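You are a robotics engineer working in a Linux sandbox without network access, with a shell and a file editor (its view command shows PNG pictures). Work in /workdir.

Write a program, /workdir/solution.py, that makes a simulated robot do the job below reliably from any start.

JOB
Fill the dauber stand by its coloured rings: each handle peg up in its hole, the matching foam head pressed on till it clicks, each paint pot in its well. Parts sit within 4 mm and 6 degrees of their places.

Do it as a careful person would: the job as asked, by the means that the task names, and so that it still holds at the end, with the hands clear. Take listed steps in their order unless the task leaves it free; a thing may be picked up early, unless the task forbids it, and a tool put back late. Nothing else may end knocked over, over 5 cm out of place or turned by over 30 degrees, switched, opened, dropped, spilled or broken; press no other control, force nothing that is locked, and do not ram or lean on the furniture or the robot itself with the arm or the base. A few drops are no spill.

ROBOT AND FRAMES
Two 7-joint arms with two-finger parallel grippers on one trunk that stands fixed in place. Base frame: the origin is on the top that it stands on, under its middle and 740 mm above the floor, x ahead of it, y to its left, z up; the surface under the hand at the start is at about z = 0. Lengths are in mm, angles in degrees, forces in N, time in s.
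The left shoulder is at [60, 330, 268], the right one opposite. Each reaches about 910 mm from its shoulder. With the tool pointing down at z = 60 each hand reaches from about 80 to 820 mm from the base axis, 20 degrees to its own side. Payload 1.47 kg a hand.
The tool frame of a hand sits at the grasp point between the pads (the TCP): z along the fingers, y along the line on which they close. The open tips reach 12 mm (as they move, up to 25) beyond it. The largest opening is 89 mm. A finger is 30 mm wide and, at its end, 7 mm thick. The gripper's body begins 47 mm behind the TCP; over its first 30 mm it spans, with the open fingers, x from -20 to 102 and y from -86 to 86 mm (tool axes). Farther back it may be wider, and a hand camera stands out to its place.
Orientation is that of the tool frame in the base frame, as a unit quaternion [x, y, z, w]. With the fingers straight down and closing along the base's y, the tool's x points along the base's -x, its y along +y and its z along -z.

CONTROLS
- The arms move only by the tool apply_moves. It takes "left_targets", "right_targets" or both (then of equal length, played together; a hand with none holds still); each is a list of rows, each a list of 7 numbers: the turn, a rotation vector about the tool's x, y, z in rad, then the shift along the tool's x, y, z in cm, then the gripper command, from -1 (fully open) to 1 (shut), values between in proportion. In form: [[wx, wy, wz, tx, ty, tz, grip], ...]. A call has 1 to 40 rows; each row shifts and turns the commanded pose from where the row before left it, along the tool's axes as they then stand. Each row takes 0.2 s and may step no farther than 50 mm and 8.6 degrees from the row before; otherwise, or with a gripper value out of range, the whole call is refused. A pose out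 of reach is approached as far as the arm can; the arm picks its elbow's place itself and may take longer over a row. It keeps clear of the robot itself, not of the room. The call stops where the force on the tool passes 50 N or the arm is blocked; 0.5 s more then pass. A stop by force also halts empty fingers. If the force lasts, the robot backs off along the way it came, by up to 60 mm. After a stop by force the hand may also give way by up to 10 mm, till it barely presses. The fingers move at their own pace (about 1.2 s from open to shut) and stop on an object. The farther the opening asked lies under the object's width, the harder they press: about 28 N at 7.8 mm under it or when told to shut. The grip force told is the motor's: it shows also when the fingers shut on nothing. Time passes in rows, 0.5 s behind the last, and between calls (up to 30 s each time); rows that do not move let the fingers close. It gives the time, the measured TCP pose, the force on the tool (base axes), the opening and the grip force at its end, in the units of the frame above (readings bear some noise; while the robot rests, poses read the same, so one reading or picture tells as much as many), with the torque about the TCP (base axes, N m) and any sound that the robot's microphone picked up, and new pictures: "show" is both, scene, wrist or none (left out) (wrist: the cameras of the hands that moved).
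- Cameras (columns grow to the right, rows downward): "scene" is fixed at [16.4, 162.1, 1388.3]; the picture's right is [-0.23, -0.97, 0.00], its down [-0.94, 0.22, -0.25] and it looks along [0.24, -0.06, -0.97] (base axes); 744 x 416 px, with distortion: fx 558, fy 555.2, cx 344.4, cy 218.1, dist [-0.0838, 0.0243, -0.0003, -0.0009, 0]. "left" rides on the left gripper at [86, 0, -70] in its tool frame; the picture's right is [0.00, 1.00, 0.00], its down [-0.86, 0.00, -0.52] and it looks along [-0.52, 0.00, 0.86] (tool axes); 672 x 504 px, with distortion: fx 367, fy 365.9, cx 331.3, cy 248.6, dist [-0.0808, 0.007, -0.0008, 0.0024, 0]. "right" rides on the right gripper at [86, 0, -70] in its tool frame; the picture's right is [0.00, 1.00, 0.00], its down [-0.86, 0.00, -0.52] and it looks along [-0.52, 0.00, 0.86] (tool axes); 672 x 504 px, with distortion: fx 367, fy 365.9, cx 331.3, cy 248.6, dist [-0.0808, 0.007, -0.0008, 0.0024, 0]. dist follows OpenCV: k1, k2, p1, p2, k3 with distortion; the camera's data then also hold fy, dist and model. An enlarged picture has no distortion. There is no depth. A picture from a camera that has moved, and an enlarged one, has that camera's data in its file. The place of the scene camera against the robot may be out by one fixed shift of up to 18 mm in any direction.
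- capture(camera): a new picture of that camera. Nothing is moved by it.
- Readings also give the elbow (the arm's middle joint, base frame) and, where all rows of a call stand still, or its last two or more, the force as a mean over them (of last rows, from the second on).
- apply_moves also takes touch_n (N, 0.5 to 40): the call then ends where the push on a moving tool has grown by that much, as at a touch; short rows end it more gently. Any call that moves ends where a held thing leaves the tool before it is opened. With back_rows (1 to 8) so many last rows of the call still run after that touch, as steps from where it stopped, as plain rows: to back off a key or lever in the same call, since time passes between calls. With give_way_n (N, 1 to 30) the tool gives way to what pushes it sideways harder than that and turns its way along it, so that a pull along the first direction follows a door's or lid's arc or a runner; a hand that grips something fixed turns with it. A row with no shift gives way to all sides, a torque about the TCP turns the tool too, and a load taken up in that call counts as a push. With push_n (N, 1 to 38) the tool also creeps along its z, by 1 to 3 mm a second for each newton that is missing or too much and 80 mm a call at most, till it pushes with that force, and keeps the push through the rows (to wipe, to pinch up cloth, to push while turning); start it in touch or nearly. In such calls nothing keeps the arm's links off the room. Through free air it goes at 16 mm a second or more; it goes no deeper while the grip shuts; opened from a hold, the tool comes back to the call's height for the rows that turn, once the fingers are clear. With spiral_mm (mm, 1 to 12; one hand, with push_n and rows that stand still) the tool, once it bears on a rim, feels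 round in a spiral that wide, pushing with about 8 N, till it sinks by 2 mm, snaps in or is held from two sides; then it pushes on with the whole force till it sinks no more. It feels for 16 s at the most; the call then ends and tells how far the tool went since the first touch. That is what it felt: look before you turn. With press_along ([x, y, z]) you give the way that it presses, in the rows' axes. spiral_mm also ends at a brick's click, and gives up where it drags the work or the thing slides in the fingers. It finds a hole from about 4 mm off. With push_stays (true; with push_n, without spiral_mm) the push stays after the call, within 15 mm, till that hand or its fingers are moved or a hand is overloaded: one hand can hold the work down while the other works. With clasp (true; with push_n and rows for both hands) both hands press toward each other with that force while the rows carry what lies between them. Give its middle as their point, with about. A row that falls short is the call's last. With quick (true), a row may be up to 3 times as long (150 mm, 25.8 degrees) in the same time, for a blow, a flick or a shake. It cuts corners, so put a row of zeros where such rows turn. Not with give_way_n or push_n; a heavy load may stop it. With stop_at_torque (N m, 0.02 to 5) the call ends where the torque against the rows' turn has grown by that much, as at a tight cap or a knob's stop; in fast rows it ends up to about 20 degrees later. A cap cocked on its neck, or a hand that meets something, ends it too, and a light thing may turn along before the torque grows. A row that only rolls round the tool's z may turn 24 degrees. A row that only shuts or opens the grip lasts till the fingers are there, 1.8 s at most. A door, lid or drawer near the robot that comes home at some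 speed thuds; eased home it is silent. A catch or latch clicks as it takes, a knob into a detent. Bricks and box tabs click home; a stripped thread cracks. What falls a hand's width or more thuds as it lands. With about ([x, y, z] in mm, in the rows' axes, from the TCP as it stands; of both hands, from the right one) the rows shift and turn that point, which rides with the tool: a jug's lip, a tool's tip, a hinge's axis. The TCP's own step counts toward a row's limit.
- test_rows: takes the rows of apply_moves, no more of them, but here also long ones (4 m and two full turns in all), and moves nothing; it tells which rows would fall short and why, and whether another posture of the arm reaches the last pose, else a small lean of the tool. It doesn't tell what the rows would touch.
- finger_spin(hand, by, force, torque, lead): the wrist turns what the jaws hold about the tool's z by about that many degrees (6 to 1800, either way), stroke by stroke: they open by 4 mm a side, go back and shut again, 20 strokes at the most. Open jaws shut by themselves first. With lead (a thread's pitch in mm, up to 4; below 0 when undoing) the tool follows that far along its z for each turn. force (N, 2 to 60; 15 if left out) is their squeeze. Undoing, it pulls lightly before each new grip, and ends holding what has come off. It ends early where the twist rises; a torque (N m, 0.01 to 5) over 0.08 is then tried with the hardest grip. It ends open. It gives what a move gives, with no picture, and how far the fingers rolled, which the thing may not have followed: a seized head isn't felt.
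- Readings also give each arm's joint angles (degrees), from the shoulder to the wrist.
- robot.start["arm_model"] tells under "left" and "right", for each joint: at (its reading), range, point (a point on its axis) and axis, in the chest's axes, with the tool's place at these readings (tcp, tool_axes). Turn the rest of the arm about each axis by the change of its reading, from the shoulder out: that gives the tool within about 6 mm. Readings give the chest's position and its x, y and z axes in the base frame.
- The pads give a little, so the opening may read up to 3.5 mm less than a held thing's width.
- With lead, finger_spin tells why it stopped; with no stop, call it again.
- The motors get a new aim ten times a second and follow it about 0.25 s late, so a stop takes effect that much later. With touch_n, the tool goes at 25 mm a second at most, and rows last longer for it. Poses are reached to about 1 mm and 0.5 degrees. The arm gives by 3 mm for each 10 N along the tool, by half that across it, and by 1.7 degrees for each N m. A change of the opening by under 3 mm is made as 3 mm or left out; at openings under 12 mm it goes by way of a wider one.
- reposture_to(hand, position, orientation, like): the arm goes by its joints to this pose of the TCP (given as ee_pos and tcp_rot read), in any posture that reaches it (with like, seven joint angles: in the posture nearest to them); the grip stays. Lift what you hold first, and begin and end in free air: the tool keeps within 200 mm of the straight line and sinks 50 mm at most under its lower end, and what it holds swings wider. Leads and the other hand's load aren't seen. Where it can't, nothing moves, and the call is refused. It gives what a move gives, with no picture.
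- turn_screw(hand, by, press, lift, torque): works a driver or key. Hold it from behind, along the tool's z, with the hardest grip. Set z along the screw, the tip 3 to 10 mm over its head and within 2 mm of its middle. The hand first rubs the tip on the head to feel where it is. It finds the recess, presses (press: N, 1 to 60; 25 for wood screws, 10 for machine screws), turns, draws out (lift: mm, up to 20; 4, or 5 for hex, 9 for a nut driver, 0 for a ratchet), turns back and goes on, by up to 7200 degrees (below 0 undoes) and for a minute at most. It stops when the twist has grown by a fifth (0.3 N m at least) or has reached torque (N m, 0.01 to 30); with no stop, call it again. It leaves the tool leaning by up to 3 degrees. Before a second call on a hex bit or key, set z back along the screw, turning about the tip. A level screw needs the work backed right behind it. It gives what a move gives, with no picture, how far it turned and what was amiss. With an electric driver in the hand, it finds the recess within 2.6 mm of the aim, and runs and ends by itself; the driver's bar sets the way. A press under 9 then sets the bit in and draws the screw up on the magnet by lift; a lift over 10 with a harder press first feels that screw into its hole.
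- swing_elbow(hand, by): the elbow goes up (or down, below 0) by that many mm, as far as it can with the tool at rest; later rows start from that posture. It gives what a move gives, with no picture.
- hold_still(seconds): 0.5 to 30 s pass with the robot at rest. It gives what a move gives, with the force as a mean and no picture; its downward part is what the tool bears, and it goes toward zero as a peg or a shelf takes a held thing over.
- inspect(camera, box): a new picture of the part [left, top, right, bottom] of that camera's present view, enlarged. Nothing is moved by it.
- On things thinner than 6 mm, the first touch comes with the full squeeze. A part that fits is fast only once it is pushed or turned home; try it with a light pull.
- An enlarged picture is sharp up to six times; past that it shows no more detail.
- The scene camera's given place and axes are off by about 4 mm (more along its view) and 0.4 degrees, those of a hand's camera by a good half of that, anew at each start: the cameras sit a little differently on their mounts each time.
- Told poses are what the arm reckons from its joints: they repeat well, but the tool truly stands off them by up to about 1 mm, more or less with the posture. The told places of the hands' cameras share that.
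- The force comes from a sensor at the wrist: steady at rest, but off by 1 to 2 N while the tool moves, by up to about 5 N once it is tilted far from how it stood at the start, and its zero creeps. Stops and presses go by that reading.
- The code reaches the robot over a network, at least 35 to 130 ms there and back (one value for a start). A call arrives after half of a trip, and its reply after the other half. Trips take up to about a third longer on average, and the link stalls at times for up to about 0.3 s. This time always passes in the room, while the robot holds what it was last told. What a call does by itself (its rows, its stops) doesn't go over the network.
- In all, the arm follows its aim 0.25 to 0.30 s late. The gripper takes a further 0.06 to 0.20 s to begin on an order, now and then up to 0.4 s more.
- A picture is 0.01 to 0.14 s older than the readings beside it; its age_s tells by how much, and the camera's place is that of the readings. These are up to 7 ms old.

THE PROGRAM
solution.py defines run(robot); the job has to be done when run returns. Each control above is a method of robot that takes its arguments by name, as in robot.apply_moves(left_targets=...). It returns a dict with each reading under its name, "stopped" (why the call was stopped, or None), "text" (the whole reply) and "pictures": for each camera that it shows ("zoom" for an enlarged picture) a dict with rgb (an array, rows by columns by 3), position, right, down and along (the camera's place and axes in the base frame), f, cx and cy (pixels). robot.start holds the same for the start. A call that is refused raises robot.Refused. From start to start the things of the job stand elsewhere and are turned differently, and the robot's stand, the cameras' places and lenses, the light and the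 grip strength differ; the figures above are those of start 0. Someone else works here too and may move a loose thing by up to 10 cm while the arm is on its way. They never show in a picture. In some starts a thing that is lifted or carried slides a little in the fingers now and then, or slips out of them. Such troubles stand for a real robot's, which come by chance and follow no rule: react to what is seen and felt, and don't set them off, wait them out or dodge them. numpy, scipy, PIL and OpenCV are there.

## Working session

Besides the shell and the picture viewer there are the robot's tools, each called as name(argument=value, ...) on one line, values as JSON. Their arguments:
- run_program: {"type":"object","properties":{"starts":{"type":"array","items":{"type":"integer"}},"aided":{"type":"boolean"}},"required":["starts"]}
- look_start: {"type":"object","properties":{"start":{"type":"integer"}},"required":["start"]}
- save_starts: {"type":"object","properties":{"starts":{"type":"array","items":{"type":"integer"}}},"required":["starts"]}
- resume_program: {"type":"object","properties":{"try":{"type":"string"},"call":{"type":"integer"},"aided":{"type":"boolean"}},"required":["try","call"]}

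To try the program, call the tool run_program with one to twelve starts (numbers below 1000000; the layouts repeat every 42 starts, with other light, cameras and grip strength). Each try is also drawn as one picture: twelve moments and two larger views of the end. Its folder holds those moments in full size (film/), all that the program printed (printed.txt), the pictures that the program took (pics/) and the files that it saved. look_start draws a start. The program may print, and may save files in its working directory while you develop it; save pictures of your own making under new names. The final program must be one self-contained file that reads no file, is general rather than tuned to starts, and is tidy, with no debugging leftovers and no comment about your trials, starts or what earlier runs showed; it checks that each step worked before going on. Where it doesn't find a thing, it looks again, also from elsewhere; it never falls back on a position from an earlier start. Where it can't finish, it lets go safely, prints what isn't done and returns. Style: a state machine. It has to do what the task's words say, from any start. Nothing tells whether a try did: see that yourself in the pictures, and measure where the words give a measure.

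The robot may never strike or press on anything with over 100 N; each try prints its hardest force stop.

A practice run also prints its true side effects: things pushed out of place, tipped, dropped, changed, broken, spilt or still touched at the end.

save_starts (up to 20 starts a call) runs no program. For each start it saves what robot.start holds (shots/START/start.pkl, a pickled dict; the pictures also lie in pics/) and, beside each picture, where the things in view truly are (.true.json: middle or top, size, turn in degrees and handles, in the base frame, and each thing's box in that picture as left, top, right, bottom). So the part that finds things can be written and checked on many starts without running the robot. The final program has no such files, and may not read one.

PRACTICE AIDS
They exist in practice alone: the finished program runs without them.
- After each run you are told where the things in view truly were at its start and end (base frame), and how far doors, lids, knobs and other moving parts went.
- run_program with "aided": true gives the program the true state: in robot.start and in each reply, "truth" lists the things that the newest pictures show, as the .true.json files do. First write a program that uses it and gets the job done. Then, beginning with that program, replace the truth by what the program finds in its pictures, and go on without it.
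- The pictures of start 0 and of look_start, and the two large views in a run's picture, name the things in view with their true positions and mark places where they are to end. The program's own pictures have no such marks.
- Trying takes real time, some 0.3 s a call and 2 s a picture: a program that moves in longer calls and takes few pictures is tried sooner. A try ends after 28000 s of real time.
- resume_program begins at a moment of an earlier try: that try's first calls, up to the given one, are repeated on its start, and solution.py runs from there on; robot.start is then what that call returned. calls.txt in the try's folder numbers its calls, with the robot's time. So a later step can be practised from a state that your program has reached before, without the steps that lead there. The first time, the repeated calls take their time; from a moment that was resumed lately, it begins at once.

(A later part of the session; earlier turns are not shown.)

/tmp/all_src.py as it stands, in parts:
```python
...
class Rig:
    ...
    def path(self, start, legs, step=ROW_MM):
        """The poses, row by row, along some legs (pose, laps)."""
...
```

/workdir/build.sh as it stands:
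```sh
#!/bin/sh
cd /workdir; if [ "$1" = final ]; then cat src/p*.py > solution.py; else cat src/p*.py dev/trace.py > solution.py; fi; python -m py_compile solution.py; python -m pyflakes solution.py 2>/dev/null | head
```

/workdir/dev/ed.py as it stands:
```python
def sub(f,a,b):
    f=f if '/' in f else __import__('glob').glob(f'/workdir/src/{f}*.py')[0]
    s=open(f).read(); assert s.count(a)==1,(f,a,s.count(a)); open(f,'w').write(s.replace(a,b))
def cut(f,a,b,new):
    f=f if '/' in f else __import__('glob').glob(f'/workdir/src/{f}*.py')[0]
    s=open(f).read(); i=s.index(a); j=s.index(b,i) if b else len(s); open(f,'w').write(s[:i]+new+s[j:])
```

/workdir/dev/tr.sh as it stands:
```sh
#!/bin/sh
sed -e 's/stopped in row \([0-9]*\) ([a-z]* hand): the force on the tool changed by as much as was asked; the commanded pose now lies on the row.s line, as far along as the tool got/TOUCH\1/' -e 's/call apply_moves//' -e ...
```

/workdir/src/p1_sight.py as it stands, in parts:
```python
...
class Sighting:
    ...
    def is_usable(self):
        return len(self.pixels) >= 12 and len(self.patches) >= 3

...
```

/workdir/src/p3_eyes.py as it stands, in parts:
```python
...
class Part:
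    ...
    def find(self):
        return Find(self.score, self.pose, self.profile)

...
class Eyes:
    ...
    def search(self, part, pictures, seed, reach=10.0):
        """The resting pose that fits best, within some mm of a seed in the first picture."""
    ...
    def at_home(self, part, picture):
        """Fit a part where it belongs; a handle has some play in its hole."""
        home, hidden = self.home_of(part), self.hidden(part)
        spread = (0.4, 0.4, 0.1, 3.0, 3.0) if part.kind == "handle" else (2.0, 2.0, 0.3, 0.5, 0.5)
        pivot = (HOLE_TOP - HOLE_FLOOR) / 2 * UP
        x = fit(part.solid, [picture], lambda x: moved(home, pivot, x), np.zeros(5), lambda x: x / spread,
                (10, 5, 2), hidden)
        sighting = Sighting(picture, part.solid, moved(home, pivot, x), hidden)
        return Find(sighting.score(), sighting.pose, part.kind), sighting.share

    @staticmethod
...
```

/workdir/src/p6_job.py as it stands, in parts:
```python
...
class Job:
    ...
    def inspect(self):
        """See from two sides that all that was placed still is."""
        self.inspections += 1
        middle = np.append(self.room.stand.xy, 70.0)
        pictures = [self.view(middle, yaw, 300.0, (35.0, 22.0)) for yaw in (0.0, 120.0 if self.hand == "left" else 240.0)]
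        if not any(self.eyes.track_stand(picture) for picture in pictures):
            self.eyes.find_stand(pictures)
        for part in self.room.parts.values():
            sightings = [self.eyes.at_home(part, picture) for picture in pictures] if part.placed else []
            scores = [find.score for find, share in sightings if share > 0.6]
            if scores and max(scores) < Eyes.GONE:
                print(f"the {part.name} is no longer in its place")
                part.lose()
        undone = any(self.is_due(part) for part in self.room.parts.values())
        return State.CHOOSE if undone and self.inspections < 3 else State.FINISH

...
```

```bash
cd /workdir; cat > /tmp/e1.py <<'EOF'
from ed import *
sub('p6_job','''            scores = [find.score for find, share in sightings if share > 0.6]
            if scores and max(scores) < Eyes.GONE:
''','''            if any(share > 0.6 for _, share in sightings) and all(find.score < Eyes.GONE for find, _ in sightings):
''')
sub('p3_eyes','''part.kind), sighting.share
''','''part.kind), sighting.share * sighting.is_usable()
''')
EOF
PYTHONPATH=dev python /tmp/e1.py; cat > dev/pots.py <<'EOF'
import sys,glob,re,os,numpy as np
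nums=lambda s:np.array([float(x) for x in re.findall(r'-?\d+\.?\d*',s)])
for a in sys.argv[1:]:
  for d in sorted(glob.glob(f'/workdir/runs/{a}*')):
    if not os.path.exists(d+'/trace.txt'): continue
    L=open(d+'/trace.txt').read().splitlines()
    for i,l in enumerate(L):
        if l.startswith('INSERT') and ' pot' in l:
            j=i+1
            while not L[j][:1].isupper(): j+=1
            S=[x for x in L[i:j] if 'sink_to' in x]; T=[x for x in L[i:j] if 'touch_n' in x]
            pic=[x for x in L[i-8:i] if ' pic ' in x][-1]; ih=[x for x in L[i-8:i] if 'in_hand' in x][-1]
            if len(T)>1:
                print(os.path.basename(d),l[7:18],*re.search(r'pic \d+ (\w+).*(yaw \S+ lean \S+)',pic).groups(),re.search(r'in_hand \S+ foot \[.*?\]',ih)[0],re.search(r'axis \[.*?\]',ih)[0])
                for s,t in zip(S,T): print('     ',re.search(r'\[.*?\]',s)[0],re.search(r'z \[.*',t)[0])
EOF
python dev/pots.py 023 024 028
```

```text
023_start100 green pot t left yaw -15 lean 17 in_hand 0.78 foot [10.2  0.1 44.1] axis [-17.3  -0.3]
      [ 0.4 -0.5  0.2] z [ 239.1 -197.    69.2] w 33.6 F [0.1, 0.6, -0.2]
      [-0.  -0.  -0.4] z [ 239.2 -197.3   60.4] w 33.6 F [-0.5, 0.7, 0.6]
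023_start112 red pot t 8 left yaw 0 lean 24 in_hand 0.65 foot [14.3  0.1 41.6] axis [-23.1  -0.1]
      [ 0.  -0.7 -0.2] z [288.3 -84.7  68.4] w 33.5 F [-0.3, 0.5, 0.5]
      [-0.4  0.1  0.4] z [289.2 -83.6  59.1] w 33.5 F [-0.1, 0.5, 0.7]
023_start114 red pot t 5 left yaw 0 lean 24 in_hand 0.66 foot [14.6 -0.1 41.7] axis [-23.2   0.5]
      [ 0.5 -0.4 -0.2] z [ 288.5 -135.1   68.4] w 33.6 F [-0.3, -0.3, -0.7]
      [0.3 0.1 0.2] z [ 288.9 -134.8   68.8] w 33.6 F [-1.2, -0.5, -1.0]
      [-0.4  0.2  0.2] z [ 288.  -134.2   59.3] w 33.6 F [-0.3, -0.8, 0.5]
023_start117 green pot t left yaw -15 lean 24 in_hand 0.72 foot [13.2  0.1 43.7] axis [-22.3  -0.1]
      [0.2 0.4 0.1] z [ 287.9 -246.9   69.6] w 33.5 F [-0.5, 0.3, 0.3]
      [0.5 0.2 0. ] z [ 288.5 -247.2   69.7] w 33.5 F [-1.1, 0.4, 0.0]
      [ 0.9  0.3 -0.4] z [ 287.6 -246.    60.8] w 33.5 F [-1.0, -1.0, 1.3]
028_start1007 pink pot t  left yaw -0 lean 24 in_hand 0.71 foot [14.4 -0.2 41.4] axis [-23.   -0.1]
      [ 0.1  0.3 -0.2] z [289.1  43.7  68.2] w 33.9 F [0.0, 0.9, -0.5]
      [ 0.3  0.2 -0.1] z [290.2  44.5  69.7] w 33.9 F [0.2, 0.8, -0.6]
      [ 0.3 -0.1 -0.1] z [289.2  44.3  59.4] w 33.9 F [-0.3, 0.8, 0.7]
028_start1039 pink pot t  left yaw 15 lean 18 in_hand 0.83 foot [12.3  0.5 44.8] axis [-17.8  -0.3]
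      [ 0.1 -0.1  0. ] z [240.6  93.   70.9] w 33.5 F [-0.6, -0.4, -0.7]
      [-0.2 -0.2 -0.7] z [241.3  93.2  70.7] w 33.5 F [-1.0, -0.2, -0.7]
      [-0.   0.1  0.7] z [240.8  93.9  61.4] w 33.5 F [-0.9, -0.7, 0.5]
028_start1041 green pot t left yaw -15 lean 24 in_hand 0.64 foot [11.6  0.2 41.6] axis [-22.9  -0.2]
      [ 0.3 -0.1 -0.1] z [ 286.  -247.    67.9] w 33.9 F [-1.6, 0.9, -1.4]
      [0.4 0.1 0.4] z [ 287.2 -246.6   69.4] w 33.9 F [-1.3, 0.8, -0.5]
      [ 0.2 -0.   0.2] z [ 285.8 -246.6   58.9] w 33.9 F [-1.0, -2.0, -0.4]
028_start1041 red pot t 4 left yaw 0 lean 24 in_hand 0.62 foot [14.   0.2 41.1] axis [-23.  -0.]
      [ 0.2 -0.3 -0.6] z [ 287.9 -184.5   68. ] w 33.6 F [-1.1, 0.8, -1.1]
      [ 0.6 -0.2  0.4] z [ 289.4 -184.    69.6] w 33.6 F [-1.5, 0.6, -0.3]
      [-0.  -0.1 -0.4] z [ 287.4 -183.6   59.3] w 33.6 F [-1.1, -0.4, 0.3]
028_start18 pink pot t  left yaw 15 lean 19 in_hand 0.87 foot [11.4 -0.1 43.4] axis [-17.7  -0. ]
      [ 0.3 -0.1  0.1] z [290.  143.   69.1] w 33.7 F [-0.4, 0.2, -0.1]
      [-0.1 -0.2 -0. ] z [290.3 142.9  69. ] w 33.7 F [-0.7, 0.0, -0.2]
      [0.2 0.8 0.1] z [289.6 144.   60.1] w 33.7 F [-0.4, -0.1, 0.7]
028_start18 green pot t right yaw -0 lean 24 in_hand 0.67 foot [14.4  0.1 42.5] axis [-23.1  -0.1]
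      [-0.2  0.4 -0.6] z [288.9 -48.1  69.3] w 33.7 F [-0.6, 0.0, 0.3]
      [ 0.1  0.6 -0.3] z [290.1 -48.   70. ] w 33.7 F [-1.0, -0.3, 0.1]
      [0.3 0.7 0.2] z [289.4 -46.4  70.6] w 33.7 F [-0.6, -0.3, 0.6]
      [-0.2  0.1  0.6] z [288.2 -47.8  59.8] w 33.7 F [-0.3, -0.8, 0.6]
```

```bash
cd /workdir; ./build.sh; python -c "print([2016+n for n in (5,9,14,15,24,37)],[2016+n for n in (3,8,11,32,25,29)],[2016+n for n in (0,2,4,20,21,27)],[2016+n for n in (23,38,40,10,22,1)])"
```

```text
[2021, 2025, 2030, 2031, 2040, 2053] [2019, 2024, 2027, 2048, 2041, 2045] [2016, 2018, 2020, 2036, 2037, 2043] [2039, 2054, 2056, 2026, 2038, 2017]
```

run_program(starts=[2021,2025,2030,2031,2040,2053])

```text
start 2021: the program ran to its end; ended at 624 s after 363 calls; force stops 0; side effects: none; picture: runs/029_start2021/film.png
truly, at the start (base frame, mm): white dauber handle middle [337.0, 398.0, 57.0], turned -90.0 degrees; white paint pot middle [337.0, -190.0, 32.0], turned -90.0 degrees; pink dauber handle middle [255.0, 398.0, 57.0], turned -90.0 degrees; pink paint pot middle [461.0, 311.0, 32.0], turned -32.0 degrees; purple dauber handle middle [337.0, 474.0, 57.0], turned -90.0 degrees; purple paint pot middle [419.0, -38.0, 32.0], turned -90.0 degrees; red dauber handle middle [255.0, 550.0, 57.0], turned -90.0 degrees; red paint pot middle [403.0, 527.0, 32.0], turned 15.0 degrees; green dauber handle middle [255.0, 474.0, 57.0], turned -90.0 degrees; green paint pot middle [398.0, -143.0, 32.0], turned 87.0 degrees; white foam head middle [116.0, -212.0, 21.0], turned -140.0 degrees; pink foam head middle [337.0, -114.0, 30.0], turned -90.0 degrees; purple foam head middle [218.0, -118.0, 30.0], turned 93.0 degrees; red foam head middle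 [128.0, -7.0, 21.0], turned -77.0 degrees; green foam head middle [337.0, -38.0, 30.0], turned -90.0 degrees; dauber stand middle [318.0, 180.0, 29.0], turned -90.0 degrees
truly, at the end (base frame, mm): white paint pot middle [292.0, 308.0, 38.0], turned -15.0 degrees; pink dauber handle middle [347.0, 244.0, 65.0], turned -90.0 degrees; pink paint pot middle [292.0, 244.0, 38.0], turned -107.0 degrees; purple dauber handle middle [347.0, 180.0, 65.0], turned -165.0 degrees; purple paint pot middle [292.0, 180.0, 38.0], turned -99.0 degrees; red dauber handle middle [347.0, 116.0, 65.0], turned -120.0 degrees; red paint pot middle [292.0, 117.0, 38.0], turned 104.0 degrees; green paint pot middle [292.0, 52.0, 38.0], turned 163.0 degrees; white foam head middle [347.0, 308.0, 124.0], turned -95.0 degrees; pink foam head middle [347.0, 244.0, 124.0], turned -135.0 degrees; purple foam head middle [346.0, 180.0, 124.0], turned 168.0 degrees; red foam head middle [347.0, 116.0, 124.0], turned 12.0 degrees; green foam head middle [347.0, 52.0, 124.0], turned -60.0 degrees; lilac t-shirt middle [165.0, -536.0, 32.0], its own corners (two of the hem, then the upper outer ends) [[119.0, -533.0, 2.0], [165.0, -550.0, 1.0], [214.0, -614.0, 1.0], [155.0, -429.0, 4.0]], the middle of its top edge [216.0, -510.0, 2.0], 21% lying open; printing block middle [50.0, -720.0, 14.0], turned 98.0 degrees
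the purple pot is not where it was seen
The stand is filled.

start 2025: the program ran to its end; ended at 1244 s after 2933 calls; force stops 0; side effects: none; picture: runs/029_start2025/film.png
truly, at the start (base frame, mm): white dauber handle middle [337.0, 298.0, 57.0], turned -90.0 degrees; white paint pot middle [337.0, -290.0, 32.0], turned -90.0 degrees; pink dauber handle middle [255.0, 298.0, 57.0], turned -90.0 degrees; pink paint pot middle [414.0, 217.0, 32.0], turned -112.0 degrees; purple dauber handle middle [337.0, 374.0, 57.0], turned -90.0 degrees; purple paint pot middle [425.0, -108.0, 32.0], turned 138.0 degrees; red dauber handle middle [255.0, 450.0, 57.0], turned -90.0 degrees; red paint pot middle [365.0, 463.0, 32.0], turned -89.0 degrees; green dauber handle middle [255.0, 374.0, 57.0], turned -90.0 degrees; green paint pot middle [457.0, -166.0, 32.0], turned -72.0 degrees; white foam head middle [161.0, -269.0, 21.0], turned 104.0 degrees; pink foam head middle [348.0, -207.0, 30.0], turned 5.0 degrees; purple foam head middle [79.0, -66.0, 21.0], turned -51.0 degrees; red foam head middle [229.0, -29.0, 30.0], turned 16.0 degrees; green foam head middle [337.0, -138.0, 30.0], turned -90.0 degrees; dauber stand middle [318.0, 80.0, 29.0], turned -90.0 degrees
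truly, at the end (base frame, mm): white dauber handle middle [347.0, 208.0, 65.0], turned -120.0 degrees; white paint pot middle [291.0, 208.0, 38.0], turned 28.0 degrees; pink dauber handle middle [347.0, 144.0, 65.0], turned -73.0 degrees; pink paint pot middle [292.0, 144.0, 38.0], turned 113.0 degrees; purple dauber handle middle [347.0, 80.0, 65.0], turned -106.0 degrees; purple paint pot middle [292.0, 81.0, 38.0], turned 63.0 degrees; red dauber handle middle [347.0, 16.0, 65.0], turned 154.0 degrees; red paint pot middle [292.0, 16.0, 38.0], turned -165.0 degrees; green dauber handle middle [347.0, -48.0, 65.0], turned 135.0 degrees; green paint pot middle [292.0, -47.0, 38.0], turned -59.0 degrees; white foam head middle [347.0, 208.0, 124.0], turned 134.0 degrees; pink foam head middle [347.0, 144.0, 124.0], turned 95.0 degrees; purple foam head middle [347.0, 80.0, 124.0], turned 40.0 degrees; red foam head middle [347.0, 16.0, 124.0], turned 31.0 degrees; green foam head middle [347.0, -48.0, 124.0], turned -75.0 degrees; lilac t-shirt middle [165.0, -636.0, 32.0], its own corners (two of the hem, then the upper outer ends) [[119.0, -633.0, 2.0], [165.0, -650.0, 1.0], [214.0, -714.0, 1.0], [155.0, -529.0, 4.0]], the middle of its top edge [216.0, -610.0, 2.0], 21% lying open
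carry: no way for the left hand
carry: no way for the left hand
carry: no way for the left hand
carry: no way for the left hand
carry: no way for the left hand
carry: no way for the left hand
approach: no way for the left hand
approach: no way for the left hand
approach: no way for the left hand
approach: no way for the left hand
approach: no way for the left hand
approach: no way for the left hand
approach: no way for the left hand
approach: no way for the left hand
approach: no way for the left hand
approach: no way for the left hand
approach: no way for the left hand
approach: no way for the left hand
approach: no way for the left hand
The stand is filled.

start 2030: the program ran to its end; ended at 597 s after 382 calls; force stops 0; side effects: none; picture: runs/029_start2030/film.png
truly, at the start (base frame, mm): white dauber handle middle [337.0, 398.0, 57.0], turned -90.0 degrees; white paint pot middle [337.0, -190.0, 32.0], turned -90.0 degrees; pink dauber handle middle [255.0, 398.0, 57.0], turned -90.0 degrees; pink paint pot middle [471.0, 313.0, 32.0], turned -29.0 degrees; purple dauber handle middle [337.0, 474.0, 57.0], turned -90.0 degrees; purple paint pot middle [414.0, -5.0, 32.0], turned -156.0 degrees; red dauber handle middle [255.0, 550.0, 57.0], turned -90.0 degrees; red paint pot middle [394.0, 512.0, 32.0], turned -32.0 degrees; green dauber handle middle [255.0, 474.0, 57.0], turned -90.0 degrees; green paint pot middle [414.0, -64.0, 32.0], turned 132.0 degrees; white foam head middle [103.0, -133.0, 21.0], turned 153.0 degrees; pink foam head middle [337.0, -114.0, 30.0], turned -90.0 degrees; purple foam head middle [122.0, -1.0, 21.0], turned -32.0 degrees; red foam head middle [208.0, 3.0, 30.0], turned 89.0 degrees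; green foam head middle [320.0, -16.0, 30.0], turned 174.0 degrees; dauber stand middle [318.0, 180.0, 29.0], turned -90.0 degrees
truly, at the end (base frame, mm): white paint pot middle [292.0, 308.0, 38.0], turned -15.0 degrees; pink dauber handle middle [347.0, 244.0, 65.0], turned -90.0 degrees; pink paint pot middle [292.0, 244.0, 38.0], turned -89.0 degrees; purple dauber handle middle [347.0, 180.0, 65.0], turned -165.0 degrees; purple paint pot middle [292.0, 180.0, 38.0], turned 98.0 degrees; red dauber handle middle [347.0, 116.0, 65.0], turned -120.0 degrees; red paint pot middle [292.0, 116.0, 38.0], turned 13.0 degrees; green paint pot middle [292.0, 52.0, 38.0], turned 162.0 degrees; white foam head middle [347.0, 308.0, 124.0], turned 3.0 degrees; pink foam head middle [347.0, 244.0, 124.0], turned -75.0 degrees; purple foam head middle [347.0, 180.0, 124.0], turned -2.0 degrees; red foam head middle [347.0, 116.0, 124.0], turned 120.0 degrees; green foam head middle [347.0, 52.0, 124.0], turned -156.0 degrees; lilac t-shirt middle [165.0, -536.0, 32.0], its own corners (two of the hem, then the upper outer ends) [[119.0, -533.0, 2.0], [164.0, -550.0, 1.0], [214.0, -614.0, 1.0], [155.0, -429.0, 4.0]], the middle of its top edge [216.0, -510.0, 2.0], 21% lying open; printing block middle [50.0, -720.0, 14.0], turned 98.0 degrees
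the purple head is not where it was seen
carry: the right arm was stopped on its way: out of reach
The stand is filled.

start 2031: the program ran to its end; ended at 597 s after 384 calls; force stops 0; side effects: none; picture: runs/029_start2031/film.png
truly, at the start (base frame, mm): white dauber handle middle [337.0, 398.0, 57.0], turned -90.0 degrees; white paint pot middle [337.0, -190.0, 32.0], turned -90.0 degrees; pink dauber handle middle [255.0, 398.0, 57.0], turned -90.0 degrees; pink paint pot middle [494.0, 320.0, 32.0], turned -74.0 degrees; purple dauber handle middle [337.0, 474.0, 57.0], turned -90.0 degrees; purple paint pot middle [415.0, -2.0, 32.0], turned 15.0 degrees; red dauber handle middle [255.0, 550.0, 57.0], turned -90.0 degrees; red paint pot middle [392.0, 525.0, 32.0], turned -163.0 degrees; green dauber handle middle [255.0, 474.0, 57.0], turned -90.0 degrees; green paint pot middle [413.0, -148.0, 32.0], turned 168.0 degrees; white foam head middle [137.0, -195.0, 21.0], turned 44.0 degrees; pink foam head middle [337.0, -114.0, 30.0], turned -90.0 degrees; purple foam head middle [120.0, 11.0, 21.0], turned -170.0 degrees; red foam head middle [216.0, -45.0, 30.0], turned -95.0 degrees; green foam head middle [349.0, -23.0, 30.0], turned 166.0 degrees; dauber parts board middle [380.0, 180.0, 17.0], turned -90.0 degrees
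truly, at the end (base frame, mm): white paint pot middle [292.0, 309.0, 38.0], turned -15.0 degrees; pink dauber handle middle [347.0, 244.0, 65.0], turned -90.0 degrees; pink paint pot middle [293.0, 244.0, 38.0], turned -134.0 degrees; purple dauber handle middle [347.0, 180.0, 65.0], turned -105.0 degrees; purple paint pot middle [292.0, 180.0, 38.0], turned 150.0 degrees; red dauber handle middle [347.0, 116.0, 65.0], turned -105.0 degrees; red paint pot middle [292.0, 116.0, 38.0], turned -73.0 degrees; green paint pot middle [292.0, 52.0, 38.0], turned -117.0 degrees; white foam head middle [347.0, 308.0, 124.0], turned 89.0 degrees; pink foam head middle [347.0, 244.0, 124.0], turned 0.0 degrees; purple foam head middle [347.0, 180.0, 124.0], turned -110.0 degrees; red foam head middle [347.0, 116.0, 124.0], turned -35.0 degrees; green foam head middle [347.0, 52.0, 124.0], turned -164.0 degrees; lilac t-shirt middle [165.0, -536.0, 32.0], its own corners (two of the hem, then the upper outer ends) [[119.0, -533.0, 2.0], [164.0, -550.0, 1.0], [214.0, -614.0, 1.0], [155.0, -429.0, 4.0]], the middle of its top edge [216.0, -510.0, 2.0], 21% lying open; printing block middle [50.0, -720.0, 14.0], turned 98.0 degrees
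The stand is filled.

start 2040: the program ran to its end; ended at 736 s after 463 calls; force stops 0; side effects: none; picture: runs/029_start2040/film.png
truly, at the start (base frame, mm): white dauber handle middle [337.0, 398.0, 57.0], turned -90.0 degrees; white paint pot middle [383.0, -211.0, 32.0], turned 75.0 degrees; pink dauber handle middle [255.0, 398.0, 57.0], turned -90.0 degrees; pink paint pot middle [427.0, 298.0, 32.0], turned 62.0 degrees; purple dauber handle middle [337.0, 474.0, 57.0], turned -90.0 degrees; purple paint pot middle [400.0, -40.0, 32.0], turned -42.0 degrees; red dauber handle middle [255.0, 550.0, 57.0], turned -90.0 degrees; red paint pot middle [348.0, 524.0, 32.0], turned 58.0 degrees; green dauber handle middle [255.0, 474.0, 57.0], turned -90.0 degrees; green paint pot middle [455.0, -124.0, 32.0], turned 37.0 degrees; white foam head middle [85.0, -172.0, 21.0], turned -60.0 degrees; pink foam head middle [337.0, -114.0, 30.0], turned -90.0 degrees; purple foam head middle [226.0, -150.0, 30.0], turned -119.0 degrees; red foam head middle [91.0, -4.0, 21.0], turned -168.0 degrees; green foam head middle [337.0, -38.0, 30.0], turned -90.0 degrees; dauber stand middle [318.0, 180.0, 29.0], turned -90.0 degrees
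truly, at the end (base frame, mm): white paint pot middle [293.0, 308.0, 38.0], turned 150.0 degrees; pink dauber handle middle [347.0, 244.0, 65.0], turned -90.0 degrees; pink paint pot middle [292.0, 244.0, 38.0], turned -58.0 degrees; purple dauber handle middle [347.0, 180.0, 65.0], turned -106.0 degrees; purple paint pot middle [292.0, 180.0, 38.0], turned -9.0 degrees; red dauber handle middle [347.0, 116.0, 65.0], turned -106.0 degrees; red paint pot middle [292.0, 116.0, 38.0], turned 148.0 degrees; green paint pot middle [292.0, 52.0, 38.0], turned 81.0 degrees; white foam head middle [347.0, 309.0, 124.0], turned 30.0 degrees; pink foam head middle [347.0, 244.0, 124.0], turned 45.0 degrees; purple foam head middle [347.0, 180.0, 124.0], turned 121.0 degrees; red foam head middle [347.0, 116.0, 124.0], turned -122.0 degrees; green foam head middle [347.0, 52.0, 124.0], turned -60.0 degrees; lilac t-shirt middle [165.0, -536.0, 32.0], its own corners (two of the hem, then the upper outer ends) [[119.0, -533.0, 2.0], [165.0, -550.0, 1.0], [214.0, -614.0, 1.0], [155.0, -429.0, 4.0]], the middle of its top edge [216.0, -510.0, 2.0], 21% lying open; printing block middle [50.0, -720.0, 14.0], turned 98.0 degrees
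search: the purple handle is nowhere to be seen
search: the purple handle is nowhere to be seen
The stand is filled.

start 2053: the program ran to its end; ended at 597 s after 381 calls; force stops 0; side effects: none; picture: runs/029_start2053/film.png
truly, at the start (base frame, mm): white dauber handle middle [337.0, 98.0, 57.0], turned -90.0 degrees; white paint pot middle [399.0, -512.0, 32.0], turned -162.0 degrees; pink dauber handle middle [255.0, 98.0, 57.0], turned -90.0 degrees; pink paint pot middle [435.0, 63.0, 32.0], turned -52.0 degrees; purple dauber handle middle [337.0, 174.0, 57.0], turned -90.0 degrees; purple paint pot middle [431.0, -323.0, 32.0], turned 46.0 degrees; red dauber handle middle [255.0, 250.0, 57.0], turned -90.0 degrees; red paint pot middle [373.0, 263.0, 32.0], turned 55.0 degrees; green dauber handle middle [255.0, 174.0, 57.0], turned -90.0 degrees; green paint pot middle [514.0, -413.0, 32.0], turned -55.0 degrees; white foam head middle [232.0, -499.0, 30.0], turned 33.0 degrees; pink foam head middle [354.0, -431.0, 30.0], turned 179.0 degrees; purple foam head middle [288.0, -419.0, 30.0], turned -25.0 degrees; red foam head middle [231.0, -319.0, 30.0], turned 5.0 degrees; green foam head middle [315.0, -335.0, 30.0], turned -93.0 degrees; dauber stand middle [318.0, -120.0, 29.0], turned -90.0 degrees
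truly, at the end (base frame, mm): white dauber handle middle [347.0, 8.0, 65.0], turned -120.0 degrees; white paint pot middle [292.0, 8.0, 38.0], turned -86.0 degrees; pink dauber handle middle [347.0, -56.0, 65.0], turned -74.0 degrees; pink paint pot middle [292.0, -56.0, 38.0], turned -171.0 degrees; purple dauber handle middle [347.0, -120.0, 65.0], turned -120.0 degrees; purple paint pot middle [292.0, -119.0, 38.0], turned 104.0 degrees; red dauber handle middle [347.0, -184.0, 65.0], turned 74.0 degrees; red paint pot middle [293.0, -184.0, 38.0], turned -65.0 degrees; green dauber handle middle [347.0, -248.0, 65.0], turned 77.0 degrees; green paint pot middle [292.0, -248.0, 38.0], turned 82.0 degrees; white foam head middle [347.0, 8.0, 124.0], turned 152.0 degrees; pink foam head middle [347.0, -56.0, 124.0], turned -107.0 degrees; purple foam head middle [347.0, -120.0, 124.0], turned 19.0 degrees; red foam head middle [347.0, -184.0, 124.0], turned 65.0 degrees; green foam head middle [347.0, -248.0, 124.0], turned -93.0 degrees; lilac t-shirt middle [165.0, -836.0, 32.0], its own corners (two of the hem, then the upper outer ends) [[119.0, -833.0, 2.0], [165.0, -850.0, 1.0], [214.0, -914.0, 1.0], [155.0, -729.0, 4.0]], the middle of its top edge [216.0, -810.0, 2.0], 21% lying open
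a view is left out: no way for the left hand
grasp: the fingers missed the green pot
the green pot is not where it was seen
The stand is filled.
```

```bash
cd /workdir; python dev/sm.py 029; f=runs/029_start2025/trace.txt; n=$(grep -n "SETBACK" $f | head -1 | cut -d: -f1); m=$(head -$n $f | grep -n "^APPROACH" | tail -1 | cut -d: -f1); sed -n "$m,\$p" $f | awk '/test_rows/{c++; if(c<4)print; next}{if(c)print "   x" c; c=0; print}' | dev/tr.sh | cut -c1-330 | head -70
```

```text
029_start2021 seen 15 END 623.9 cpu 91.175889308 | in_hand pink handle 0.41; release purple handle 0.39/0.66; release green handle 0.42/0.67; examine white head 0.49; examine purple pot 0.00; search purple pot
029_start2025 seen 15 END 1243.5 cpu 355.333781642 | in_hand pink handle 0.43; purple pot 4 tries; green pot 3 tries; examine pink pot 0.35
029_start2030 seen 15 END 597.0 cpu 74.324112774 | in_hand pink handle 0.43; in_hand purple handle 0.26; release green handle 0.44/0.66; examine purple head 0.00; examine white head 0.46; pink pot 4 tries
029_start2031 seen 15 END 596.6 cpu 72.172258848 | in_hand pink handle 0.44; in_hand purple handle 0.34; release green handle 0.43/0.66; examine white head 0.50; green pot 4 tries; white pot 4 tries
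029_start2040 seen 14 END 735.5 cpu 96.686119379 | sweep purple handle 0.00 v0; search purple handle; search purple handle; examine pink pot 0.55; green pot 5 tries
029_start2053 seen 15 END 597.4 cpu 97.310339163 | sweep white handle 0.54 v3; sweep white head 0.53 v2; release purple handle 0.41/0.67; examine pink pot 0.54; examine green pot 0.00
APPROACH white head t 365.9
 plan left pitch 18.0 HOME at 25.0
 pic 42 left [173.4, -247.6, 98.9] w 55.6 yaw -120 lean 18 track 2.1 0.20
 examine True 0.71 head v3 [ 160.1 -269.1 21.3] tilt 0.1
 test_rows [ 172.4 -247.7 290. ] left hand would fall short: row 1, 2, 3, 4, 5 (row 1: the arm would meet the other arm; short by 38.0 mm and 0.0 degrees; no clear posture reaches the last pose from here)
 test_rows [ 172.4 -247.7 290. ] left hand would fall short: row 1, 2, 3, 4, 5 (row 1: the arm would meet the other arm; short by 38.0 mm and 0.0 degrees; no clear posture reaches the last pose from here)
 test_rows [440. -50. 290.] left hand would fall short: row 1, 2 (row 1: the arm would meet the other arm; short by 40.0 mm and 0.0 degrees; another posture of the arm reaches the last pose)
 x91
 >> carry: no way for the left hand
 !! SETBACK
RECOVER white head t 386.8
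 test_rows [ 172.4 -247.7 290. ] left hand would fall short: row 1, 2, 3, 4, 5 (row 1: the arm would meet the other arm; short by 38.0 mm and 0.0 degrees; no clear posture reaches the last pose from here)
 test_rows [ 172.4 -247.7 290. ] left hand would fall short: row 1, 2, 3, 4, 5 (row 1: the arm would meet the other arm; short by 38.0 mm and 0.0 degrees; no clear posture reaches the last pose from here)
 test_rows [440. -50. 290.] left hand would fall short: row 1, 2 (row 1: the arm would meet the other arm; short by 40.0 mm and 0.0 degrees; another posture of the arm reaches the last pose)
 x91
 >> carry: no way for the left hand
 !! SETBACK
RECOVER white head t 386.8
 test_rows [ 172.4 -247.7 290. ] left hand would fall short: row 1, 2, 3, 4, 5 (row 1: the arm would meet the other arm; short by 38.0 mm and 0.0 degrees; no clear posture reaches the last pose from here)
 test_rows [ 172.4 -247.7 290. ] left hand would fall short: row 1, 2, 3, 4, 5 (row 1: the arm would meet the other arm; short by 38.0 mm and 0.0 degrees; no clear posture reaches the last pose from here)
 test_rows [440. -50. 290.] left hand would fall short: row 1, 2 (row 1: the arm would meet the other arm; short by 40.0 mm and 0.0 degrees; another posture of the arm reaches the last pose)
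 x91
 >> carry: no way for the left hand
 !! SETBACK
RECOVER white head t 386.8
 test_rows [484.7 58.9 78.8] left hand would fall short: row 1, 2 (row 1: the arm would meet the other arm; short by 40.0 mm and 0.0 degrees; another posture of the arm reaches the last pose)
 test_rows [484.7 58.9 78.8] left hand would fall short: row 1, 2 (row 1: the arm would meet the other arm; short by 40.0 mm and 0.0 degrees; another posture of the arm reaches the last pose)
 test_rows [484.7 58.9 78.8] left hand would fall short: row 1, 2 (row 1: the arm would meet the other arm; short by 40.0 mm and 0.0 degrees; another posture of the arm reaches the last pose)
 x171
 >> carry: no way for the left hand
 !! SETBACK
RECOVER white head t 386.8
 test_rows [484.7 58.9 78.8] left hand would fall short: row 1, 2 (row 1: the arm would meet the other arm; short by 40.0 mm and 0.0 degrees; another posture of the arm reaches the last pose)
 test_rows [484.7 58.9 78.8] left hand would fall short: row 1, 2 (row 1: the arm would meet the other arm; short by 40.0 mm and 0.0 degrees; another posture of the arm reaches the last pose)
 test_rows [484.7 58.9 78.8] left hand would fall short: row 1, 2 (row 1: the arm would meet the other arm; short by 40.0 mm and 0.0 degrees; another posture of the arm reaches the last pose)
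 x171
 >> carry: no way for the left hand
 !! SETBACK
RECOVER white head t 386.8
 test_rows [484.7 58.9 78.8] left hand would fall short: row 1, 2 (row 1: the arm would meet the other arm; short by 40.0 mm and 0.0 degrees; another posture of the arm reaches the last pose)
 test_rows [484.7 58.9 78.8] left hand would fall short: row 1, 2 (row 1: the arm would meet the other arm; short by 40.0 mm and 0.0 degrees; another posture of the arm reaches the last pose)
 test_rows [484.7 58.9 78.8] left hand would fall short: row 1, 2 (row 1: the arm would meet the other arm; short by 40.0 mm and 0.0 degrees; another posture of the arm reaches the last pose)
 x171
 >> carry: no way for the left hand
 !! SETBACK
RECOVER white head t 386.8
GIVE_UP white head t 386.8
 {'touch_n': 4.0} t 581.6 stopped: TOUCH3 [] z [ 172.2 -247.9 34.9] w 28.0 F [-0.6, -0.4, 1.2]
APPROACH pink pot t 584.5
 plan left pitch 18.0 HOME at 35.0
 test_rows [ 172.2 -247.9 230. ] left hand would fall short: row 1, 2, 3, 4 (row 1: the arm would meet the other arm; short by 25.0 mm and 0.0 degrees; no clear posture reaches the last pose from here; it does with the tool turned by [-28.0, -7.0, 6.0] degrees about the base axes)
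 test_rows [ 172.2 -247.9 230. ] left hand would fall short: row 1, 2, 3, 4 (row 1: the arm would meet the other arm; short by 25.0 mm and 0.0 degrees; no clear posture reaches the last pose from here; it does with the tool turned by [-28.0, -7.0, 6.0] degrees about the base axes)
 test_rows [ 172.2 -247.9 230. ] left hand would fall short: row 1, 2, 3, 4 (row 1: the arm would meet the other arm; short by 25.0 mm and 0.0 degrees; no clear posture reaches the last pose from here; it does with the tool turned by [-28.0, -7.0, 6.0] degrees about the base axes)
 x151
 >> approach: no way for the left hand
 !! SETBACK
RECOVER pink pot t 584.5
APPROACH red pot t 584.5
 plan left pitch 24.0 HOME at 35.0
 test_rows [440. -50. 230.] left hand would fall short: row 1, 2 (row 1: the arm would meet the other arm; short by 30.0 mm and 0.0 degrees; another posture of the arm reaches the last pose)
 test_rows [440. -50. 230.] left hand would fall short: row 1, 2 (row 1: the arm would meet the other arm; short by 30.0 mm and 0.0 degrees; another posture of the arm reaches the last pose)
 test_rows [440. -50. 230.] left hand would fall short: row 1, 2 (row 1: the arm would meet the other arm; short by 30.0 mm and 0.0 degrees; another posture of the arm reaches the last pose)
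 x140
 >> approach: no way for the left hand
 !! SETBACK
RECOVER red pot t 584.5
APPROACH white pot t 584.5
 plan right pitch 0.0 HOME at 35.0
 test_rows [ 172.2 -247.9 320. ] left hand would fall short: row 1, 2, 3, 4, 5, 6 (row 1: the arm would meet the other arm; short by 29.0 mm and 0.0 degrees; no clear posture reaches the last pose from here)
 test_rows [ 172.2 -247.9 320. ] left hand would fall short: row 1, 2, 3, 4, 5, 6 (row 1: the arm would meet the other arm; short by 29.0 mm and 0.0 degrees; no clear posture reaches the last pose from here)
```

```bash
cd /workdir; f=runs/029_start2030/trace.txt; n=$(grep -n "SETBACK" $f | head -1 | cut -d: -f1); sed -n "$((n-14)),$((n+10))p" $f | dev/tr.sh | cut -c1-400; f=runs/029_start2040/trace.txt; sed -n "12,48p" $f | dev/tr.sh | cut -c1-150; grep -n "purple handle" $f | grep -v "at_home purple handle 0.0" | cut -c1-150 | head -30
```

```text
 pic 54 right [288.8, 307.1, 112.8] w 49.6 yaw 15 lean 18 track 0.9 0.00
 at_home white pot 0.85 share 0.82 [292.2 308.4 37.4] tilt 0.0
APPROACH pink pot t 482.2
 plan right pitch 18.0 HOME at 35.0
 test_rows [464.7 288.7 120. ] right hand would fall short: row 3, 4, 5 (row 3: the arm would meet the other arm; short by 13.0 mm and 0.0 degrees; another posture of the arm reaches the last pose)
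 test_rows [464.7 288.7 120. ] right hand would fall short: row 3 (row 3: the arm would meet the other arm; short by 13.0 mm and 0.0 degrees; another posture of the arm reaches the last pose)
 pic 55 right [464.6, 288.5, 120.9] w 49.6 yaw 75 lean 18 track 0.9 0.12
 examine True 0.85 pot v3 [471.1 312.9 31.7] tilt 0.1
 {} t 516.0 stopped: None ['right hand out of reach, approached as far as the arm can: row 5 (row 5: the arm would meet the other arm; short by 6.0 mm and 7.0 degrees)'] z [293. 238.9 219.9] w 34.0 F [0.4, 0.3, -0.2]
 >> carry: the right arm was stopped on its way: out of reach
 !! SETBACK
RECOVER pink pot t 516.0
 test_rows [289.4 243.3 91.6] right hand would fall short: row 1, 2, 3 (row 1: the arm would meet the other arm; short by 41.0 mm and 7.0 degrees; another posture of the arm reaches the last pose)
 test_rows [289.4 243.3 91.6] right hand would fall short: row 1, 2, 3, 4, 5, 6 (row 1: the arm would meet the other arm; short by 2.0 mm and 6.0 degrees; another posture of the arm reaches the last pose)
 pic 56 right [288.7, 242.7, 91.3] w 34.0 yaw 15 lean 18 track 0.9 0.36
 in_hand 0.88 foot [11.1 -0.1 43.4] was [11. 0. 43.4] axis [-17.5 0.1] was [-17.6 -0. ] [291.3 243.3 69. ] tilt 0.2
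 track_stand True [318.09, 180.26] 0.18
 sink_to [ 0.3 -0.1 -0.4] t 523.1
 pic 9 right [344.7, 180.5, 226.2] w 88.8 yaw -180 lean -11 track 1.8 0.09
 pic 10 right [327.6, 207.3, 227.3] w 88.8 yaw -110 lean -11 track 0.2 0.21
 pic 11 right [296.5, 199.2, 227.2] w 88.8 yaw -40 lean -11 track 0.5 0.23
 calibrate True [318.39, 179.7] -0.19 mount [82.577, 1.828, -66.757] [-0.124, 0.2727, 0.0804] cast [0.05169999971985817, -0.11469999700784683] board [
 pic 12 right [421.4, -117.3, 229.6] w 88.8 yaw 180 lean -9 track 1.0 0.50
 pic 13 right [362.5, -81.9, 229.0] w 88.8 yaw -70 lean -9 track 0.3 0.39
 call reposture_to {'hand': 'right'} t 81.7 stopped: None [] z [ 121.7 -137.3 230. ] w 88.8 F [-0.2, -0.4, 0.0]
 pic 14 right [122.2, -137.1, 229.0] w 88.8 yaw -180 lean -9 track 0.5 0.13
 seen white handle 0.81 v3 [336.6 398.6 56.9] tilt 0.1
 seen pink handle 0.75 v3 [254.8 398.6 56.9] tilt 0.1
 seen purple handle 0.00 v0 nopose
 seen red handle 0.88 v2 [255.2 550.6 57. ] tilt 0.1
 seen green handle 0.83 v3 [254.8 474.6 56.9] tilt 0.1
 seen white head 0.63 v2 [ 85.6 -171.3 21.3] tilt 0.1
 seen pink head 0.73 v3 [ 337.3 -114.1 30.2] tilt 0.1
 seen purple head 0.83 v3 [ 226.2 -149.9 30.2] tilt 0.1
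 seen red head 0.81 v3 [91.5 -3.1 21.2] tilt 0.0
 seen green head 0.81 v3 [337.5 -38.2 30.2] tilt 0.0
 seen white pot 0.84 v3 [ 382.8 -211.2 31.5] tilt 0.2
 seen pink pot 0.65 v3 [426.8 298.8 31.5] tilt 0.2
 seen purple pot 0.76 v3 [400.2 -40.3 31.1] tilt 0.2
 seen red pot 0.72 v3 [347.8 524.8 31.5] tilt 0.1
 seen green pot 0.83 v3 [ 455. -124.4 31.5] tilt 0.1
SEARCH purple handle t 83.4
 call reposture_to {'hand': 'right'} t 105.4 stopped: None [] z [ 331.6 -718.5 319.9] w 88.8 F [-0.4, -0.3, 0.1]
 pic 15 left [489.7, 76.9, 183.5] w 88.8 yaw -160 lean -9 track 1.6 0.28
 at_home purple handle 0.00 share 0.00 [347.4 179.6 65. ] tilt 0.0
 pic 16 right [494.0, -187.3, 192.0] w 88.8 yaw -160 lean -9 track 0.4 0.14
 at_home purple handle 0.00 share 0.00 [347.4 179.6 65. ] tilt 0.0
 pic 17 right [293.7, -188.9, 191.8] w 88.8 yaw -160 lean -9 track 1.3 0.21
 at_home purple handle 0.00 share 0.00 [347.4 179.6 65. ] tilt 0.0
 pic 18 right [233.0, 62.5, 192.1] w 88.8 yaw -160 lean -9 track 1.0 0.39
 at_home purple handle 0.00 share 0.00 [347.4 179.6 65. ] tilt 0.0
 pic 19 right [84.7, -118.1, 192.0] w 88.8 yaw -160 lean -9 track 0.6 0.28
 at_home purple handle 0.00 share 0.00 [347.4 179.6 65. ] tilt 0.0
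22:      seen purple handle 0.00 v0 nopose
37:SEARCH purple handle t 83.4
64:  >> search: the purple handle is nowhere to be seen
67:RECOVER purple handle t 176.0
68:CHOOSE purple handle t 176.0
69:SEARCH purple handle t 176.0
84:    at_home purple handle 0.20 share 0.67 [347.6 178.7  65. ] tilt 1.6
96:  >> search: the purple handle is nowhere to be seen
99:RECOVER purple handle t 246.0
100:CHOOSE purple handle t 246.0
122:      seen purple handle 0.57 v1 [336.7 474.3  57. ] tilt 0.1
170:APPROACH purple handle t 355.7
174:GRASP purple handle t 359.4
175:CARRY purple handle t 368.2
176:ALIGN purple handle t 372.8
180:INSERT purple handle t 373.8
183:RELEASE purple handle t 380.1
185:    at_home purple handle 0.52 share 0.66 [346.6 180.5  65. ] tilt 0.3
186:CHOOSE purple handle t 383.3
251:    at_home purple handle 0.68 share 0.45 [346.7 179.   65. ] tilt 0.4
381:    at_home purple handle 0.45 share 0.28 [347.2 180.6  65. ] tilt 0.5
382:    at_home purple handle 0.31 share 0.26 [346.6 180.9  65. ] tilt 0.6
```

```bash
cd /workdir; ls; wc -l src/*; cat build.sh; ls runs 2>/dev/null | tail -30
```

```text
__pycache__
build.sh
dev
pics
runs
shots
solution.py
src
src_old1
src_old2
src_old3
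src_old4
start0
survey.py
   143 src/p0_head.py
   360 src/p1_sight.py
   253 src/p2_room.py
   448 src/p3_eyes.py
   300 src/p4_rig.py
   138 src/p5_plan.py
   417 src/p6_job.py
  2059 total
#!/bin/sh
cd /workdir; if [ "$1" = final ]; then cat src/p*.py > solution.py; else cat src/p*.py dev/trace.py > solution.py; fi; python -m py_compile solution.py; python -m pyflakes solution.py 2>/dev/null | head
021_start48
021_start52
021_start55
021_start59
021_start64
022_start52
023_start100
023_start103
023_start112
023_start114
023_start117
023_start96
024_start112
024_start133
024_start152
024_start160
024_start162
024_start165
028_start1007
028_start1039
028_start1041
028_start133
028_start18
028_start35
029_start2021
029_start2025
029_start2030
029_start2031
029_start2040
029_start2053
```

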